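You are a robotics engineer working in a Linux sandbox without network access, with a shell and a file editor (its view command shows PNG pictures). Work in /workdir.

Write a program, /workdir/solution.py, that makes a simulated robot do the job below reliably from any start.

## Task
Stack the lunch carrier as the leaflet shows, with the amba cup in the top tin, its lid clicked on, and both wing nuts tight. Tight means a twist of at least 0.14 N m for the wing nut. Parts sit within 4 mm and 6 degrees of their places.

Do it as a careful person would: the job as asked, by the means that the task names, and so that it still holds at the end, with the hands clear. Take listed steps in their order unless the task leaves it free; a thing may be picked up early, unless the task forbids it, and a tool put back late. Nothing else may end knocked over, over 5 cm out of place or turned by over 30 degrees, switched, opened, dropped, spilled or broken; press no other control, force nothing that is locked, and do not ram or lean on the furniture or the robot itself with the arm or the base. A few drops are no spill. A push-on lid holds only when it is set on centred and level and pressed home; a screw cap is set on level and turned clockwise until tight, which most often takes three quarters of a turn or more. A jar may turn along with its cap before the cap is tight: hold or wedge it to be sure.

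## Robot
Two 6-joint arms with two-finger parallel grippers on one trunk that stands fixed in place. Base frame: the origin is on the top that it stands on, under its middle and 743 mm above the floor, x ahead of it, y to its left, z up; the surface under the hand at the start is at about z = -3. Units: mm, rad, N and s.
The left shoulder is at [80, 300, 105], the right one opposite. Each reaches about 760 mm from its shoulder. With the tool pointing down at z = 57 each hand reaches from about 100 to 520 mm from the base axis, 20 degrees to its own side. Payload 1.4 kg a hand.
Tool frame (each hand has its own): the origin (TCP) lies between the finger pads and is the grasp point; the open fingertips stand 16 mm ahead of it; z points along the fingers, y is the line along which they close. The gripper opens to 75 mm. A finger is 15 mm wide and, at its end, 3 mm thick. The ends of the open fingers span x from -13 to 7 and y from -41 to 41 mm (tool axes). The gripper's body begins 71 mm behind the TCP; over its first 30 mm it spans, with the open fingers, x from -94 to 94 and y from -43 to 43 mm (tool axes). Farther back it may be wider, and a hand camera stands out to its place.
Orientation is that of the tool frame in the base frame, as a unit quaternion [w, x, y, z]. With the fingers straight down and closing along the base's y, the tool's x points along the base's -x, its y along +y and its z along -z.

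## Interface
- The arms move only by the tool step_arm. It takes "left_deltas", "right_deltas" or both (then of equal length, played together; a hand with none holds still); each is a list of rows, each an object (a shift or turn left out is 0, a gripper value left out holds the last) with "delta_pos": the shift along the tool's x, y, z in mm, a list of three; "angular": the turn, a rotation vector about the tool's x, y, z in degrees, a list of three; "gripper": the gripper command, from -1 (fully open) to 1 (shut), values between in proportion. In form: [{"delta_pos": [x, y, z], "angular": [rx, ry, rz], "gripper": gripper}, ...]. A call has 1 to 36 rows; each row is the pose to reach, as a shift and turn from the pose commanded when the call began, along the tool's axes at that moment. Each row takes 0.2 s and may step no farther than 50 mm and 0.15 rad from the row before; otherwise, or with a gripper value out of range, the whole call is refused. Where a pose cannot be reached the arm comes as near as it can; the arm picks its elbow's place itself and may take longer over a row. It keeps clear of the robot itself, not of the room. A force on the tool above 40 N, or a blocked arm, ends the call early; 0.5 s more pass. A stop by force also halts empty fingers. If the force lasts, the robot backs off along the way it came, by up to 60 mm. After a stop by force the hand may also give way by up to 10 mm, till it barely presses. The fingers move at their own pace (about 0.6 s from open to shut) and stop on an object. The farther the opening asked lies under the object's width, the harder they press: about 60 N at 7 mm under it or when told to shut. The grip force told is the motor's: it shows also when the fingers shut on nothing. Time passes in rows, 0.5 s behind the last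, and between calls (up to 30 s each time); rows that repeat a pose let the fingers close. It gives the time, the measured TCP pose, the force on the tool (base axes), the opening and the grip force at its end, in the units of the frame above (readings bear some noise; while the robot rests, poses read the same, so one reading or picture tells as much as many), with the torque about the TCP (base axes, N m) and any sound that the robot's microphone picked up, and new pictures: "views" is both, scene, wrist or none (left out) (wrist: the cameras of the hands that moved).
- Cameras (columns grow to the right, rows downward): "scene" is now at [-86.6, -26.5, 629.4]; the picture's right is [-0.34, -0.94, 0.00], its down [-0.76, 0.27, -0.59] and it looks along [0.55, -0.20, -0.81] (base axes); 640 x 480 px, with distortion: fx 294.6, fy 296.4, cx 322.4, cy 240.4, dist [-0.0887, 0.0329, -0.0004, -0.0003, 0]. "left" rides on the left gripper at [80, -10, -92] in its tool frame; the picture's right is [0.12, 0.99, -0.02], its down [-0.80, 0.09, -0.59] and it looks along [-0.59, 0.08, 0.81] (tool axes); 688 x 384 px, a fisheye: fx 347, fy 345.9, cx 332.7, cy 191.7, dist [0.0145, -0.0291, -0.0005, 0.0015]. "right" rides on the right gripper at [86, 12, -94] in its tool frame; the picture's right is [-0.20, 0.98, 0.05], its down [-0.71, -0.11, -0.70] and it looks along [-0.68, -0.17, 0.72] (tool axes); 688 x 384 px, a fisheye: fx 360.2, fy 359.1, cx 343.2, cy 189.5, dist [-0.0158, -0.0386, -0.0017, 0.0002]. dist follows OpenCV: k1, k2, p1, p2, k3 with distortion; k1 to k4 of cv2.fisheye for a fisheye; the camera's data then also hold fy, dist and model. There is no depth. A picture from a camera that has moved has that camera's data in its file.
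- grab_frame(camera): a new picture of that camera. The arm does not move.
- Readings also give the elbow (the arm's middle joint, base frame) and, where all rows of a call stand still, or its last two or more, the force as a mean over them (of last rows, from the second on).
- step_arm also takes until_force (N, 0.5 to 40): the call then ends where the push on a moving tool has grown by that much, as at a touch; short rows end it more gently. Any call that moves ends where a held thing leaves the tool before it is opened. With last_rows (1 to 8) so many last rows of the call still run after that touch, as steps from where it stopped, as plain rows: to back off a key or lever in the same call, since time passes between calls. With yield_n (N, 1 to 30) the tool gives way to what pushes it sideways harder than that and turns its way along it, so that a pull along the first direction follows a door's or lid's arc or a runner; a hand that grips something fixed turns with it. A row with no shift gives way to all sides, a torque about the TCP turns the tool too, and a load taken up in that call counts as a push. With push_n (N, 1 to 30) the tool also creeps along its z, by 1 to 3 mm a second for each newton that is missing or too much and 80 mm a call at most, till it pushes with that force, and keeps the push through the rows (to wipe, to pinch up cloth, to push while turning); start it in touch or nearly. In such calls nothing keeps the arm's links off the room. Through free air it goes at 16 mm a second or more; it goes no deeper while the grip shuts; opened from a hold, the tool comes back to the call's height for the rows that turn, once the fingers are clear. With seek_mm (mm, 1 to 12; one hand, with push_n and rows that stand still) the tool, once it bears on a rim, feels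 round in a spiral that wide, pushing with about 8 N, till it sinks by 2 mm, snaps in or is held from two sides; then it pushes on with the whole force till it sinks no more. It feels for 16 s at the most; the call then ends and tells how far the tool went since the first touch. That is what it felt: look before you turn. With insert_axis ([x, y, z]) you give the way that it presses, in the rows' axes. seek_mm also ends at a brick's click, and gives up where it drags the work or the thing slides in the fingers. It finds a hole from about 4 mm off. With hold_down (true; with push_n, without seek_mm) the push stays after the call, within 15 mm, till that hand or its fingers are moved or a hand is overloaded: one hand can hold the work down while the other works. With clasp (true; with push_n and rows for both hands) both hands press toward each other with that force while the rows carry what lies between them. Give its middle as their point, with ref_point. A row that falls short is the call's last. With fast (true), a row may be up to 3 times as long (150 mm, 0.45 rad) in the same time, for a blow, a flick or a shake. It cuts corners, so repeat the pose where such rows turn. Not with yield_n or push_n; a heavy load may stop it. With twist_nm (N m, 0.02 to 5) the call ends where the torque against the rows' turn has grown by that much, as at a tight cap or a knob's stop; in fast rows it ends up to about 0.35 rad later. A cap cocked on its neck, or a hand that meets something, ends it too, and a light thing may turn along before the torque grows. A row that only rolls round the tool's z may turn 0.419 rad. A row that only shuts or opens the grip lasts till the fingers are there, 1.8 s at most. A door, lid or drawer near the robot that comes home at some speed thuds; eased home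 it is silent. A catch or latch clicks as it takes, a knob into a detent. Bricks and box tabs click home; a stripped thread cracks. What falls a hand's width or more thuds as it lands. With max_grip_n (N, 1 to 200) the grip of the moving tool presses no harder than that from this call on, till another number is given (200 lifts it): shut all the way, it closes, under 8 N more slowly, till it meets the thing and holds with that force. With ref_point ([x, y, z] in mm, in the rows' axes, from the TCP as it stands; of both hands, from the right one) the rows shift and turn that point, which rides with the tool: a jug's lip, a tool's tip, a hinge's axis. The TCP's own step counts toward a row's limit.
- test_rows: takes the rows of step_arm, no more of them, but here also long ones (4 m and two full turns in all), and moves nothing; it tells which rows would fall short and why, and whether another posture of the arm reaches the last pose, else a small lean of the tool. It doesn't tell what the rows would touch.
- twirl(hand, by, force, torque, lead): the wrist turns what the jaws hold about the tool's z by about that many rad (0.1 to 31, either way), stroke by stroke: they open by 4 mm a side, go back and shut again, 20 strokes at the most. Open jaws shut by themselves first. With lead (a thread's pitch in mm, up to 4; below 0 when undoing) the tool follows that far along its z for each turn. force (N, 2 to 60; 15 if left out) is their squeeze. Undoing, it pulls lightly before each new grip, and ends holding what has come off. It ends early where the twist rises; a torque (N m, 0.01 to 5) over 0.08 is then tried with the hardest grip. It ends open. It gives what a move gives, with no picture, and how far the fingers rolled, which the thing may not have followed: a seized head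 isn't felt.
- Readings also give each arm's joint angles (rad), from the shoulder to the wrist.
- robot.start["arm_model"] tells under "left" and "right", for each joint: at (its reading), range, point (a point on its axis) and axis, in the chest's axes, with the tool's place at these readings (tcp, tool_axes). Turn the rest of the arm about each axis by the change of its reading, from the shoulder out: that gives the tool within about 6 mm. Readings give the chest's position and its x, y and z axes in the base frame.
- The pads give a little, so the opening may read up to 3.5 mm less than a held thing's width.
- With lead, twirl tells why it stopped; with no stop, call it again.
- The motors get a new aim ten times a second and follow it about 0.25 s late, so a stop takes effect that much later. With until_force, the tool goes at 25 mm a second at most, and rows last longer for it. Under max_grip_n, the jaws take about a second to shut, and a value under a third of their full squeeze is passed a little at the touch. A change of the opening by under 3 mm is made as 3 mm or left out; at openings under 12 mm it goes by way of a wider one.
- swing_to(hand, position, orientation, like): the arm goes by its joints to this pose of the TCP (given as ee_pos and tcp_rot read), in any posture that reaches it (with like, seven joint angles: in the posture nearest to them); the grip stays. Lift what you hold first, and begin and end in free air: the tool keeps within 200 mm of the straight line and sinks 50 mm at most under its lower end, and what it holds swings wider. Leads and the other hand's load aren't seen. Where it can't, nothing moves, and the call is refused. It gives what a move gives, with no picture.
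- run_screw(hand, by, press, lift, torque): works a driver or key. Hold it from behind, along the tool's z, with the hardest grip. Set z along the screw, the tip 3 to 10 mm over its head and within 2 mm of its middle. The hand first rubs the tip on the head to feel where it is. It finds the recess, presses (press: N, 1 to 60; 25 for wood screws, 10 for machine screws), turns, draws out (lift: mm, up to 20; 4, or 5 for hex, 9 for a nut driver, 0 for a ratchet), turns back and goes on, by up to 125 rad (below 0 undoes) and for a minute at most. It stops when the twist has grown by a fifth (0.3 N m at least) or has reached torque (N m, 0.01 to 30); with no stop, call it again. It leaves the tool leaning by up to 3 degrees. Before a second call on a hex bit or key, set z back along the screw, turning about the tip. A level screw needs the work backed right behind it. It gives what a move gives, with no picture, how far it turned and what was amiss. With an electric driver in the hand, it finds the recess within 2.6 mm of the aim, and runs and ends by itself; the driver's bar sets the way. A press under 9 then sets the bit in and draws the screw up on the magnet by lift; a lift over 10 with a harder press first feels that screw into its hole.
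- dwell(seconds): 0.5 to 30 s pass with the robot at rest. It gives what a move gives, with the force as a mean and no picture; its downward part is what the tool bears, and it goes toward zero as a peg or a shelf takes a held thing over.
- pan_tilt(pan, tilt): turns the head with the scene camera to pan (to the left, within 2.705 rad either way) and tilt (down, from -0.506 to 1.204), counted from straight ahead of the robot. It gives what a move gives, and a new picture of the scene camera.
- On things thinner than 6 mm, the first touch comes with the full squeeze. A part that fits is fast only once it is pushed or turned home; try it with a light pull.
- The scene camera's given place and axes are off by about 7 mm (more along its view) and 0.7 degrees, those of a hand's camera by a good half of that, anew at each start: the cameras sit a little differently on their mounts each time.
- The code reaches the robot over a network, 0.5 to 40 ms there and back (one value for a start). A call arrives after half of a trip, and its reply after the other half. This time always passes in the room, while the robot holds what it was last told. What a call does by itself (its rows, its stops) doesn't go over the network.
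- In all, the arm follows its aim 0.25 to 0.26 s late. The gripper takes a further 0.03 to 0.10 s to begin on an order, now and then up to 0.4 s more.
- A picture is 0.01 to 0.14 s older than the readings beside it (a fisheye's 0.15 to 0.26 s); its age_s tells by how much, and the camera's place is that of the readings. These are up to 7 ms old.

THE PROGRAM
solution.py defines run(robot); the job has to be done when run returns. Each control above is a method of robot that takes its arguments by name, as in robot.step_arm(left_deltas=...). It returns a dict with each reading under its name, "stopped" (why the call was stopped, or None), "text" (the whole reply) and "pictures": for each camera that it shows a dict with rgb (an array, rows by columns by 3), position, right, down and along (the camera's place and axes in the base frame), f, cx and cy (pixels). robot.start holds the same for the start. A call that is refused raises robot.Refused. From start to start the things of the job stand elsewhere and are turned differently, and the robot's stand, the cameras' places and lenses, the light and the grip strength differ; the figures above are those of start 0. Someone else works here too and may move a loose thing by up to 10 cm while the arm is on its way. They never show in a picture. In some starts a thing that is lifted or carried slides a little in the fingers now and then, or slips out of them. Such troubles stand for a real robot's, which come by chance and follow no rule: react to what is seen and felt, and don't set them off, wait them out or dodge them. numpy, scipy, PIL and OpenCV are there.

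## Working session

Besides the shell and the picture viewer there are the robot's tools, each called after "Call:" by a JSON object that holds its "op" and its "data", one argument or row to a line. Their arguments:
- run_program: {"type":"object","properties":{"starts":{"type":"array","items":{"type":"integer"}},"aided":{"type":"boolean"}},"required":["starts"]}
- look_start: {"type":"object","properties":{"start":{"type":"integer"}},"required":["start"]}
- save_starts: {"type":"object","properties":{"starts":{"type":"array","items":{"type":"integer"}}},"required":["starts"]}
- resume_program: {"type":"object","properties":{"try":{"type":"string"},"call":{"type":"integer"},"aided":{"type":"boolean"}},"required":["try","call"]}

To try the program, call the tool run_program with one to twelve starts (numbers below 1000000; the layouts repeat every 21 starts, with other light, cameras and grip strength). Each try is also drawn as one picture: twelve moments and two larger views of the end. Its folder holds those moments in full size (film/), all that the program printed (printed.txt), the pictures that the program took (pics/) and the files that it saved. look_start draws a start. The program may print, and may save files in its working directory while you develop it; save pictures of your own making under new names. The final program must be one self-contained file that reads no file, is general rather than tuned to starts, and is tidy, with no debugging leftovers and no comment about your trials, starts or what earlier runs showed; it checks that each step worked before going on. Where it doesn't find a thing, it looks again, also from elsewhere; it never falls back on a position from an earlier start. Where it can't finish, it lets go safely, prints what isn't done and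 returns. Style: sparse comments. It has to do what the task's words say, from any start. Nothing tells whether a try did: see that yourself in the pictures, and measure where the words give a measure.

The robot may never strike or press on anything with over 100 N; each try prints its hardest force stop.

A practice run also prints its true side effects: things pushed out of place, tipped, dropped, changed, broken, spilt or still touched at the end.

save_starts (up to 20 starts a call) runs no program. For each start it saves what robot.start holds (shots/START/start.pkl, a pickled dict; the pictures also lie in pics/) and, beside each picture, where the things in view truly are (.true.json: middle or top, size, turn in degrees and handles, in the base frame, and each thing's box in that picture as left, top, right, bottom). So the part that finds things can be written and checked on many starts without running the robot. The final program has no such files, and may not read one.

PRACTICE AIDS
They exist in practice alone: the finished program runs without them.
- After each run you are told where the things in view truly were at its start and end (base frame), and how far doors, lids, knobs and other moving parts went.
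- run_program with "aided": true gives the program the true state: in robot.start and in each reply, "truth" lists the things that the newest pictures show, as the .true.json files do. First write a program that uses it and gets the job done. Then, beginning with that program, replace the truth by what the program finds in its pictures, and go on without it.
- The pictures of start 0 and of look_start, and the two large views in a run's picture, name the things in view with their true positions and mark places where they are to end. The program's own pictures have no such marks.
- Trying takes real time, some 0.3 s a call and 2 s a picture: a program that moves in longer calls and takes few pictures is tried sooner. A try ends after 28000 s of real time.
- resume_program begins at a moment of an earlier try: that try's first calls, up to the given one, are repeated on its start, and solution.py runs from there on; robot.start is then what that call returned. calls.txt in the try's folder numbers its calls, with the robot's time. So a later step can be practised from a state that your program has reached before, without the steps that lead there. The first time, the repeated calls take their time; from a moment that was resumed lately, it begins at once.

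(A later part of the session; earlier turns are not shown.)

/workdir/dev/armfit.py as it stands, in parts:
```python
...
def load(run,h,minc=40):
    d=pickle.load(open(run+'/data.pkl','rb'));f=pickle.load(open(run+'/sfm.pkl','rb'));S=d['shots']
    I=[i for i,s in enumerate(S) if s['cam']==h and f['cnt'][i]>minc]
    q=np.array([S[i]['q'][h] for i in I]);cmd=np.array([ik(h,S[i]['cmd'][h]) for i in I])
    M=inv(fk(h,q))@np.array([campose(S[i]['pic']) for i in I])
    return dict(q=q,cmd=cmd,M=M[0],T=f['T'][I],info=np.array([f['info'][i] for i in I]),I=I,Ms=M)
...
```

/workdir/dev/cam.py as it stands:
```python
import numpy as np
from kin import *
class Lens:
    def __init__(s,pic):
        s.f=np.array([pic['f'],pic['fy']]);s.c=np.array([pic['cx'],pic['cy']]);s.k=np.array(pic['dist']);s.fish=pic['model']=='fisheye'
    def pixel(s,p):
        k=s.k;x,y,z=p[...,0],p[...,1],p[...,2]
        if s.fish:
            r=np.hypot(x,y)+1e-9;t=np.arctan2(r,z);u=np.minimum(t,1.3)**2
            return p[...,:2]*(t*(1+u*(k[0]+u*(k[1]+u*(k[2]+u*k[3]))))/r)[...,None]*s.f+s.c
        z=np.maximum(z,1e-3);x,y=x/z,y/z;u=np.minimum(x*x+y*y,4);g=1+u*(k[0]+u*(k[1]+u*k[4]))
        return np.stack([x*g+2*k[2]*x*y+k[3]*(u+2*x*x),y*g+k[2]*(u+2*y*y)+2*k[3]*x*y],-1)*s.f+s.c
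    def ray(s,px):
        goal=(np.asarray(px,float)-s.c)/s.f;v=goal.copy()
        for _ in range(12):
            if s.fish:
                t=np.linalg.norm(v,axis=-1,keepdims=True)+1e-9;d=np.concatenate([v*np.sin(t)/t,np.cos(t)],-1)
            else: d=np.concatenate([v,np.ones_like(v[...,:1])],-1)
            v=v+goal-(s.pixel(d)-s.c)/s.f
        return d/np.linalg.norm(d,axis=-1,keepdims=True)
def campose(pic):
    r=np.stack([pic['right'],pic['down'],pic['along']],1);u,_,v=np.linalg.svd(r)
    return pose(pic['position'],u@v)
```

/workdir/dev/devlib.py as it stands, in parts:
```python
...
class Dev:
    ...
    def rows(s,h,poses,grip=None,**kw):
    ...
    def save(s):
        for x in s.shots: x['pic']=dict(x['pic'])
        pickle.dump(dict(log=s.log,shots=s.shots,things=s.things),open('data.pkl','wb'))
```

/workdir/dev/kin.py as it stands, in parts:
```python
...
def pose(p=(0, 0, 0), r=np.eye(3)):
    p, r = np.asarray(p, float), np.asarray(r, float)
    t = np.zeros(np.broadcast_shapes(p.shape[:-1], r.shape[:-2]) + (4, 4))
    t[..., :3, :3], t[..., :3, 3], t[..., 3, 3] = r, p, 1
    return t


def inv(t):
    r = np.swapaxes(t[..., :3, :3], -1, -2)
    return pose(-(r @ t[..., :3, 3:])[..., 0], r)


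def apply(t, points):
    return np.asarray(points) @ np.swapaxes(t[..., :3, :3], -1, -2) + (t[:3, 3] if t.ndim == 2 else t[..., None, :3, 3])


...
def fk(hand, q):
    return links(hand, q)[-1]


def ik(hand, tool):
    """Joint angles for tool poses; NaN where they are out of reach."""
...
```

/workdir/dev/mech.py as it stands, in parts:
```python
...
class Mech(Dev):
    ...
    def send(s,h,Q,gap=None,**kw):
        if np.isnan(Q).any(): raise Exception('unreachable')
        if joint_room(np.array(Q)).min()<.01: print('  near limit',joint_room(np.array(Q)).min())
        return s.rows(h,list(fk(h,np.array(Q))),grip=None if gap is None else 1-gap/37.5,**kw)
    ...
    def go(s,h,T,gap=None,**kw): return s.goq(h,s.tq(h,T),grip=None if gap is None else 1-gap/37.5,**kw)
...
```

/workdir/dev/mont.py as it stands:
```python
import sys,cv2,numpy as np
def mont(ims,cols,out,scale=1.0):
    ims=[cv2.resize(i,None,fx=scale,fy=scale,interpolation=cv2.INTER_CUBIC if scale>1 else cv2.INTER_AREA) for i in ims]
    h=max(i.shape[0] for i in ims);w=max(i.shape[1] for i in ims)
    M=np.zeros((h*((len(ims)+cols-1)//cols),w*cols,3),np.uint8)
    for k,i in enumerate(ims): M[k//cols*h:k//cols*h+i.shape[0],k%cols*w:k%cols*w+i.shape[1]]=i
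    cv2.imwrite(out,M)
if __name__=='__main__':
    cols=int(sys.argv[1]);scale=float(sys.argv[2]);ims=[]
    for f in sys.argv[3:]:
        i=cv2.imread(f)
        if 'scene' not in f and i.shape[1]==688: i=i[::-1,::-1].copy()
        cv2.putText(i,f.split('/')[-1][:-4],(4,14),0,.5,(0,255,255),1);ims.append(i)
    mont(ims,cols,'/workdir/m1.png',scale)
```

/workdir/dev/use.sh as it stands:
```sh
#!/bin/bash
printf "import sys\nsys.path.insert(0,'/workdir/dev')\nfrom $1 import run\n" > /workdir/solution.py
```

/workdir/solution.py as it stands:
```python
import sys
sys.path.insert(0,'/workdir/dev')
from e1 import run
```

```bash
cd /workdir; head -22 runs/010_start0/printed.txt | cut -c1-220; ls runs/010_start0/pics | grep png | head -20 | tr '\n' ' '; cat train_a.log
```

```text
  room 0.69 1
at t 16.2 tool [242.9  12.6  46.6] gap 26.2 0.0 F [-2.5, 3.2, -1.0] M [-0.04, 0.01, 0.01] None
shut t 17.3 tool [243.4  12.   46.9] gap 2.4 59.9 F [-1.5, 1.9, 0.0] M [0.01, 0.1, -0.06] None
    green [306.0, 9.0, 20.0] yaw -94.0 tilt 2 [-5.0, 45.0]
up t 19.3 tool [239.5  17.8 115.2] gap 2.4 60.1 F [-0.2, 1.0, -4.1] M [-0.05, 0.02, -0.01] None
    green [300.0, 16.0, 86.0] yaw -94.0 tilt 1 [63.0, 108.0]
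left [-0.24, 1.08, -4.93]
    green [300.0, 17.0, 87.0] yaw -94.0 tilt 1 [64.0, 110.0]
    green [343.0, 233.0, 94.0] yaw -31.0 tilt 1 [71.0, 116.0]
down t 28.3 tool [305.2 193.1  45.9] gap 2.4 59.6 F [-0.5, -1.3, 3.5] M [0.06, 0.22, 0.02] None
    green [343.0, 234.0, 19.0] yaw -31.0 tilt 0 [-3.0, 41.0]
    green [343.0, 234.0, 19.0] yaw -31.0 tilt 0 [-3.0, 40.0]
goal [330. 240.  -3.]
  room 0.53 0
  ! ["right hand out of reach, approached as far as the arm can: row 7 (row 7: the arm can't take that pose from this posture; short by 12.0 mm and 0.052 rad)"]
  ! ['right hand out of reach, approached as far as the arm can: row 3 (row 3: joint 4 at its end (1 is at the shoulder); short by 13.0 mm and 0.035 rad)']
at t 39.0 tool [ 106.6 -289.3  435.2] gap 36.0 0.0 F [-0.4, -0.6, 3.0] M [-0.05, -0.05, -0.01] None
shut t 40.1 tool [ 106.7 -289.4  434.6] gap 0.0 46.3 F [-0.4, -0.2, 3.6] M [-0.06, -0.02, 0.03] None
    frame [389.0, -166.0, 101.0] yaw -27.0 tilt 0 [-3.0, 205.0]
  near limit -1.7711590056321604
  ! ['right hand out of reach, approached as far as the arm can: row 1 (row 1: joint 4 at its end (1 is at the shoulder); short by 41.0 mm and 0.122 rad)']
up t 41.6 tool [ 106.4 -289.1  434.8] gap 0.0 46.0 F [-0.3, -1.4, 0.8] M [-0.07, -0.05, 0.0] None
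000_left.png 000_right.png 000_scene.png 001_scene.png 002_scene.png 003_scene.png 008_left.png 009_left.png 010_left.png 011_left.png 012_left.png 012_scene.png 014_scene.png 015_scene.png 016_scene.png 018_scene.png 021_right.png 023_right.png 024_right.png 025_right.png 
```

```bash
cat /workdir/train_a.log; ls /workdir/data/syn | wc -l; ps aux --sort=-%cpu | head -5 | cut -c1-150; python3 -c "
import json;d=json.load(open('/workdir/runs/010_start0/pics/009_left.json'));print(d)
d=json.load(open('/workdir/runs/010_start0/pics/000_left.json'));print(d)
d=json.load(open('/workdir/runs/009_start0/pics/000_left.json'));print(d)"; head -12 /workdir/runs/010_start0/calls.txt | cut -c1-200; ls /workdir/runs/010_start0
```

```text
0.03 step 799 heat 0.976 curve 0.771 pt 2.67 cv 1.66
2140
USER       PID %CPU %MEM    VSZ   RSS TTY      STAT START   TIME COMMAND
root      1491  0.2  0.0      0     0 ?        I    05:00   0:05 [kdamond.0]
{'position': [233.3, 110.8, 90.3], 'right': [0.989, 0.1476, 0.0108], 'down': [0.0426, -0.3541, 0.9343], 'along': [0.1418, -0.9235, -0.3565], 'f': 347.0, 'cx': 332.7, 'cy': 191.7, 'fy': 345.9, 'dist': [0.0145, -0.0291, -0.0005, 0.0015], 'model': 'fisheye', 'age_s': 0.178}
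{'position': [318.6, 283.8, 206.7], 'right': [-0.1257, 0.9921, 0.0017], 'down': [0.802, 0.1005, 0.5887], 'along': [0.5839, 0.0753, -0.8083], 'f': 347.0, 'cx': 332.7, 'cy': 191.7, 'fy': 345.9, 'dist': [0.0145, -0.0291, -0.0005, 0.0015], 'model': 'fisheye', 'age_s': 0.177}
{'position': [318.6, 283.8, 206.7], 'right': [-0.1257, 0.9921, 0.0017], 'down': [0.802, 0.1005, 0.5887], 'along': [0.5839, 0.0753, -0.8083], 'f': 347.0, 'cx': 332.7, 'cy': 191.7, 'fy': 345.9, 'dist': [0.0145, -0.0291, -0.0005, 0.0015], 'model': 'fisheye', 'age_s': 0.177}
1 1.3 s pan_tilt
2 3.1 s pan_tilt
3 4.4 s pan_tilt
4 6.6 s step_arm
5 8.7 s step_arm
6 12.6 s step_arm
7 14.3 s step_arm
8 15.2 s step_arm
9 16.2 s step_arm
10 17.3 s step_arm
11 19.3 s step_arm
12 22.9 s dwell
calls.txt
film
film.png
pics
printed.txt
solution.py
```

```bash
cd /workdir; python3 dev/mont.py 2 0.9 runs/010_start0/pics/{009,010,011,012}_left.png
```

```text
(no output)
```

View /workdir/m1.png

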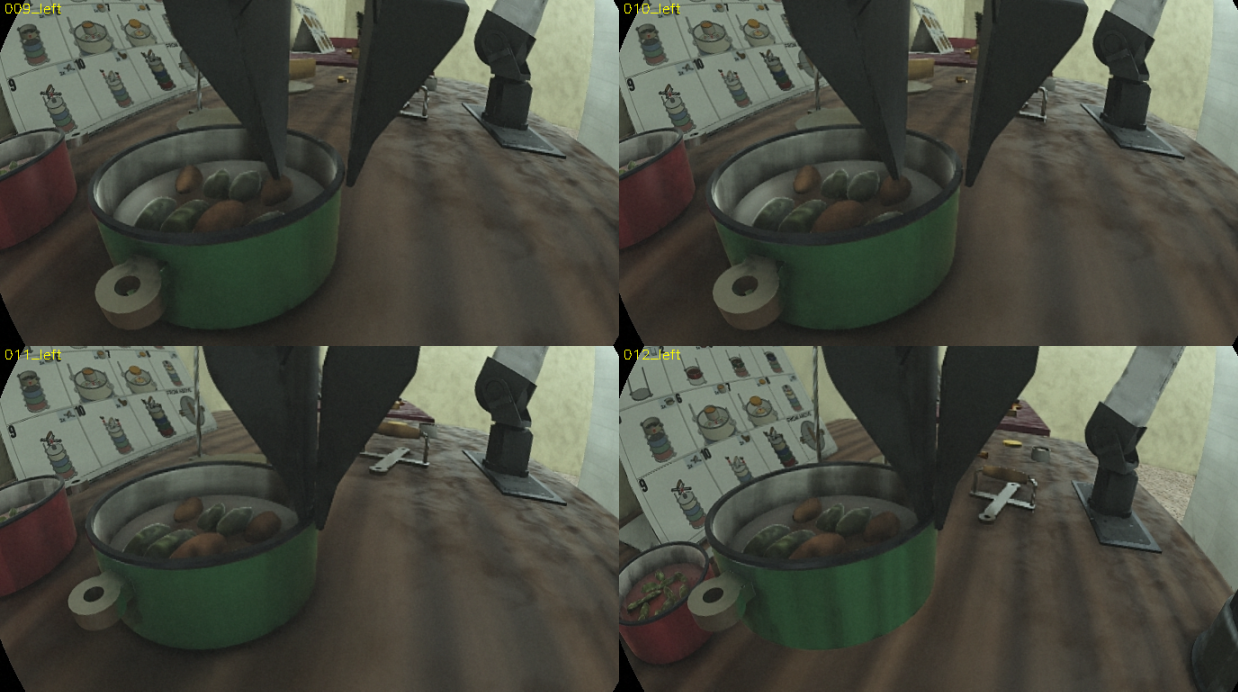

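```bash
cd /workdir/dev; cat > e2.py <<'E'
from mech import *
def run(robot):
    D=Mech(robot);h='left'
    D.go(h,pose([250,90,230],aim(-1.2,.5)));q0=ik(h,D.cmd[h]);D.send(h,[q0,q0])
    for j in range(6):
        st=.003 if j==0 else .005
        for a in [0,2,4,6,7,6,5,4,3,2,1,0,-1,-2,-3,-4,-3,-2,-1,0,1,2,3,4]:
            q=q0.copy();q[j]+=a*st;D.send(h,[q,q],views='wrist');D.shots[-1]['j']=j;D.shots[-1]['read']=D.last[h+'_joint angles']
        q0=D.q[h]+BIAS
    D.save()
E
./use.sh e2
```

```text
(no output)
```

Call:
{"op": "run_program", "data": {
  "starts": [0]
}}

```text
start 0: the program crashed; ended at 0 s after 0 calls; force stops 0; side effects: none; picture: runs/011_start0/film.png
truly, at the start (base frame, mm): carrier frame middle [389.0, -166.0, 101.0], turned -27.0 degrees; red stew tin middle [453.0, 50.0, 19.0], turned -103.0 degrees; green dolma tin middle [294.0, 18.0, 19.0], turned -83.0 degrees; blue rice tin middle [502.0, 197.0, 19.0], turned 94.0 degrees; cream salad tin middle [173.0, 193.0, 19.0], turned -84.0 degrees; amba cup middle [149.0, -530.0, 10.0], turned -32.0 degrees; steel carrier lid middle [401.0, -368.0, 11.0], turned 169.0 degrees; carrier handle middle [221.0, -268.0, 21.0], turned -104.0 degrees; yellow cup lid middle [210.0, -634.0, 2.0], turned -6.0 degrees; wing nut middle [268.0, -481.0, 3.0], turned 62.0 degrees; wing nut middle [320.0, -497.0, 3.0], turned -64.0 degrees; peg block middle [418.0, -512.0, 18.0], turned -112.0 degrees; lunch carrier leaflet middle [637.0, -207.0, 132.0], turned -85.0 degrees
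truly, at the end (base frame, mm): carrier frame middle [389.0, -166.0, 101.0], turned -27.0 degrees; red stew tin middle [453.0, 50.0, 19.0], turned -103.0 degrees; green dolma tin middle [294.0, 18.0, 19.0], turned -83.0 degrees; blue rice tin middle [502.0, 197.0, 19.0], turned 94.0 degrees; cream salad tin middle [173.0, 193.0, 19.0], turned -84.0 degrees; amba cup middle [149.0, -530.0, 10.0], turned -32.0 degrees; steel carrier lid middle [401.0, -368.0, 11.0], turned 169.0 degrees; carrier handle middle [221.0, -268.0, 21.0], turned -104.0 degrees; yellow cup lid middle [210.0, -634.0, 2.0], turned -6.0 degrees; wing nut middle [268.0, -481.0, 3.0], turned 62.0 degrees; wing nut middle [320.0, -497.0, 3.0], turned -64.0 degrees; peg block middle [418.0, -512.0, 18.0], turned -112.0 degrees; lunch carrier leaflet middle [637.0, -207.0, 132.0], turned -85.0 degrees
Traceback (most recent call last):
  File "/workdir/dev/e2.py", line 4, in run
    D.go(h,pose([250,90,230],aim(-1.2,.5)));q0=ik(h,D.cmd[h]);D.send(h,[q0,q0])
    ~~~~^^^^^^^^^^^^^^^^^^^^^^^^^^^^^^^^^^^
  File "/workdir/dev/mech.py", line 39, in go
    def go(s,h,T,gap=None,**kw): return s.goq(h,s.tq(h,T),grip=None if gap is None else 1-gap/37.5,**kw)
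                                        ~~~~~^^^^^^^^^^^^^^^^^^^^^^^^^^^^^^^^^^^^^^^^^^^^^^^^^^^^^^^^^^^
  File "/workdir/dev/devlib.py", line 111, in goq
    p=s.plan(h,goal,margin)
  File "/workdir/dev/devlib.py", line 57, in plan
    a=s.q[h];m=min(margin,s.clear(h,a)-1,s.clear(h,goal)-1)
                          ~~~~~~~^^^^^
  File "/workdir/dev/devlib.py", line 40, in clear
    P,r=spheres(h,q);z0=s.things['carrier frame']['foot_top_z'][0]
                        ~~~~~~~~^^^^^^^^^^^^^^^^^
KeyError: 'carrier frame'
```

Call:
{"op": "run_program", "data": {
  "starts": [0],
  "aided": true
}}

```text
start 0: the program ran to its end; ended at 137 s after 146 calls; force stops 0; side effects: none; picture: runs/012_start0/film.png
truly, at the start (base frame, mm): carrier frame middle [389.0, -166.0, 101.0], turned -27.0 degrees; red stew tin middle [453.0, 50.0, 19.0], turned -103.0 degrees; green dolma tin middle [294.0, 18.0, 19.0], turned -83.0 degrees; blue rice tin middle [502.0, 197.0, 19.0], turned 94.0 degrees; cream salad tin middle [173.0, 193.0, 19.0], turned -84.0 degrees; amba cup middle [149.0, -530.0, 10.0], turned -32.0 degrees; steel carrier lid middle [401.0, -368.0, 11.0], turned 169.0 degrees; carrier handle middle [221.0, -268.0, 21.0], turned -104.0 degrees; yellow cup lid middle [210.0, -634.0, 2.0], turned -6.0 degrees; wing nut middle [268.0, -481.0, 3.0], turned 62.0 degrees; wing nut middle [320.0, -497.0, 3.0], turned -64.0 degrees; peg block middle [418.0, -512.0, 18.0], turned -112.0 degrees; lunch carrier leaflet middle [637.0, -207.0, 132.0], turned -85.0 degrees
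truly, at the end (base frame, mm): carrier frame middle [389.0, -166.0, 101.0], turned -27.0 degrees; red stew tin middle [453.0, 50.0, 19.0], turned -103.0 degrees; green dolma tin middle [294.0, 18.0, 19.0], turned -83.0 degrees; blue rice tin middle [502.0, 197.0, 19.0], turned 94.0 degrees; cream salad tin middle [173.0, 193.0, 19.0], turned -84.0 degrees; amba cup middle [149.0, -530.0, 10.0], turned -32.0 degrees; steel carrier lid middle [401.0, -368.0, 11.0], turned 169.0 degrees; carrier handle middle [221.0, -268.0, 21.0], turned -104.0 degrees; yellow cup lid middle [210.0, -634.0, 2.0], turned -6.0 degrees; wing nut middle [268.0, -481.0, 3.0], turned 62.0 degrees; wing nut middle [320.0, -497.0, 3.0], turned -64.0 degrees; peg block middle [418.0, -512.0, 18.0], turned -112.0 degrees; lunch carrier leaflet middle [637.0, -207.0, 132.0], turned -85.0 degrees
```

```bash
cd /workdir/dev; cat > a2.py <<'E'
import pickle,cv2,glob
from cam import *
from armfit import axes
np.set_printoptions(precision=1,suppress=True,linewidth=200)
R='/workdir/runs/012_start0';S=[s for s in pickle.load(open(R+'/data.pkl','rb'))['shots'] if 'j' in s];F=sorted(glob.glob(R+'/pics/*_left.png'))[1:];h='left'
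L=Lens(S[0]['pic']);M=inv(fk(h,S[0]['q'][h]))@campose(S[0]['pic'])
for j in range(6):
    I=[i for i,s in enumerate(S) if s['j']==j];g0=cv2.imread(F[I[0]],0);p0=cv2.goodFeaturesToTrack(g0,400,.01,8);q0=S[I[0]]['q'][h];T0=fk(h,q0)@M
    d=L.ray(p0[:,0])@T0[:3,:3].T;ok=d[:,2]<-.35;X=T0[:3,3]+d*((10-T0[2,3])/d[:,2:]);rows=[]
    for i in I:
        p1,st,_=cv2.calcOpticalFlowPyrLK(g0,cv2.imread(F[i],0),p0,None);q=S[i]['q'][h]
        pr=lambda q:L.pixel(apply(inv(fk(h,q)@M),X));e=np.eye(6)[j]*1e-3;J=pr(q+e)-pr(q);r=((p1[:,0]-pr(q))*J).sum(1)/(J*J).sum(1);m=ok&(st[:,0]>0)&(np.linalg.norm(J,axis=1)>.08)
        rows.append([(ik(h,S[i]['cmd'][h])-q0)[j]*1e3,(q-q0)[j]*1e3,np.median(r[m])+(q-q0)[j]*1e3,np.abs(np.delete(q-q0,j)).max()*1e3])
    print(j)
    for n,r in zip(['cmd ','read','true','oth '],np.array(rows).T): print(n,' '.join('%5.1f'%v for v in r))
E
python3 a2.py; cat ../train_a.log
```

```text
0
cmd   -7.4  -1.4   4.6  10.6  13.6  10.6   7.6   4.6   1.6  -1.4  -4.4  -7.4 -10.4 -13.4 -16.4 -19.4 -16.4 -13.4 -10.4  -7.4  -4.4  -1.4   1.6   4.6
read   0.0   1.7   3.8   6.6   6.3   6.1   3.8   1.4   1.4   0.1   0.5  -3.7  -7.7  -7.5 -12.2 -17.8 -17.4 -14.5 -11.1 -10.4  -7.4  -7.4  -0.2  -0.4
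true   0.0   1.9   0.8   0.6  -0.1  -0.0  -0.3  -0.1  -0.2  -0.5   0.1  -3.7  -8.2  -7.5 -12.3 -17.1 -16.9 -16.6 -15.8 -16.8 -12.8 -12.8  -7.1  -7.2
oth    0.0   6.0   6.0   7.0   8.1   8.0   7.8   7.1   7.2   7.1   7.1   7.0   6.9   7.0   7.0   7.3   7.5  10.0  10.7  11.4  11.7  11.7  11.4  11.6
1
cmd   -0.2   9.8  19.8  29.8  34.8  29.8  24.8  19.8  14.8   9.8   4.8  -0.2  -5.2 -10.2 -15.2 -20.2 -15.2 -10.2  -5.2  -0.2   4.8   9.8  14.8  19.8
read   0.0   1.2   7.0  17.7  17.5  17.7  17.9  17.9  18.0  18.0  17.6  17.3  10.7  -1.1  -2.3  -2.6  -2.5  -2.3  -1.0  -0.9  -1.3  -1.0   3.8  11.3
true   0.0   0.2   4.4  11.2  15.5  16.2  16.5  16.3  17.0  16.4  16.8  16.7   9.6   4.8   0.2  -0.2   0.2  -0.2  -0.2   0.3  -0.3  -0.6   3.3   8.7
oth    0.0   1.3   0.5   2.2   2.2   2.2   2.1   2.1   1.5   0.8   0.8   0.8   1.2   1.8   1.4   1.5   1.5   1.4   1.6   1.7   0.7   0.6   2.2   0.4
2
cmd   -4.8   5.2  15.2  25.2  30.2  25.2  20.2  15.2  10.2   5.2   0.2  -4.8  -9.8 -14.8 -19.8 -24.8 -19.8 -14.8  -9.8  -4.8   0.2   5.2  10.2  15.2
read   0.0  -0.1   6.8  13.4  18.8  18.9  18.6  18.6  18.5  18.6  18.4  15.2  15.0  10.6   4.6   1.1   1.2   1.2   1.4   1.5   1.6   1.5   1.8   5.3
true   0.0   0.2   4.6  13.3  19.2  19.7  19.4  19.3  20.4  20.0  20.2  16.4  16.4  12.5   5.8   2.1   1.8   1.8   1.5   1.5   1.3   1.4   1.3   4.4
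oth    0.0   1.3   3.2   1.3   2.2   1.3   2.2   2.2   2.6   1.3   0.8   1.4   2.4   3.6   1.4   2.4   1.4   1.6   2.4   1.6   0.5   1.6   3.4   2.7
3
cmd    0.0  10.0  20.0  30.0  35.0  30.0  25.0  20.0  15.0  10.0   5.0   0.0  -5.0 -10.0 -15.0 -20.0 -15.0 -10.0  -5.0   0.0   5.0  10.0  15.0  20.0
read   0.0   0.0   3.3  11.8  20.2  20.6  20.6  20.4  20.4  18.1  16.9  14.9   5.8   4.8  -2.2  -2.3  -6.5  -6.4  -6.2  -6.2  -6.3  -5.4  -5.3   3.1
true   0.0   0.6   2.4  12.2  19.5  21.3  21.5  21.5  21.5  21.8  19.3  16.3  10.2   7.0   1.0  -1.0  -4.1  -4.5  -4.5  -4.4  -4.5  -4.9  -4.8   3.5
oth    0.0   2.0   2.9   2.0   2.6   2.1   2.1   2.0   2.4   1.2   0.7   1.3   2.1   2.6   2.1   1.7   1.9   2.7   2.6   2.2   2.7   3.0   2.7   2.0
4
cmd   -1.6   8.4  18.4  28.4  33.4  28.4  23.4  18.4  13.4   8.4   3.4  -1.6  -6.6 -11.6 -16.6 -21.6 -16.6 -11.6  -6.6  -1.6   3.4   8.4  13.4  18.4
read   0.0   0.4   3.5  16.6  19.6  21.4  19.6  19.6  18.4  18.4  14.5  12.7   9.5   5.3   2.4  -0.4  -1.8  -2.0  -2.2  -0.3  -0.3  -1.7   4.4   6.9
true   0.0  -1.2   0.3  13.0  16.1  19.1  18.9  20.7  19.0  19.3  17.0  12.7  11.0   7.2   5.8   3.1   0.7  -1.0  -2.5   0.2  -0.8  -3.1   2.8   4.8
oth    0.0   2.0   2.2   2.0   2.0   1.6   1.4   2.0   1.4   1.8   1.9   2.2   0.8   0.5   1.9   2.1   0.3   2.0   2.7   2.1   0.5   3.5   1.9   1.4
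5
cmd   -0.1   9.9  19.9  29.9  34.9  29.9  24.9  19.9  14.9   9.9   4.9  -0.1  -5.1 -10.1 -15.1 -20.1 -15.1 -10.1  -5.1  -0.1   4.9   9.9  14.9  19.9
read   0.0   1.9   7.0  17.0  26.0  25.9  26.0  26.0  23.9  23.9  13.9  13.9   5.0   5.0  -4.0  -5.0  -5.1  -5.0  -5.0  -5.1  -4.1   3.0   5.0   5.0
true   0.0  -0.2   1.8  14.4  22.6  24.5  24.9  24.9  22.0  21.9  13.2  12.4   4.6   3.2  -2.9  -3.9  -6.0  -6.0  -5.9  -6.8  -4.0  -1.9   3.0   3.1
oth    0.0   0.3   3.3   1.2   1.2   1.6   1.0   1.0   2.3   2.3   1.7   1.7   0.3   1.7   0.2   0.3   1.4   1.2   1.2   1.9   1.1   0.9   0.3   0.3
0.03 step 799 heat 0.976 curve 0.771 pt 2.67 cv 1.66
0.05 step 1573 heat 0.833 curve 0.549 pt 2.43 cv 1.34
```

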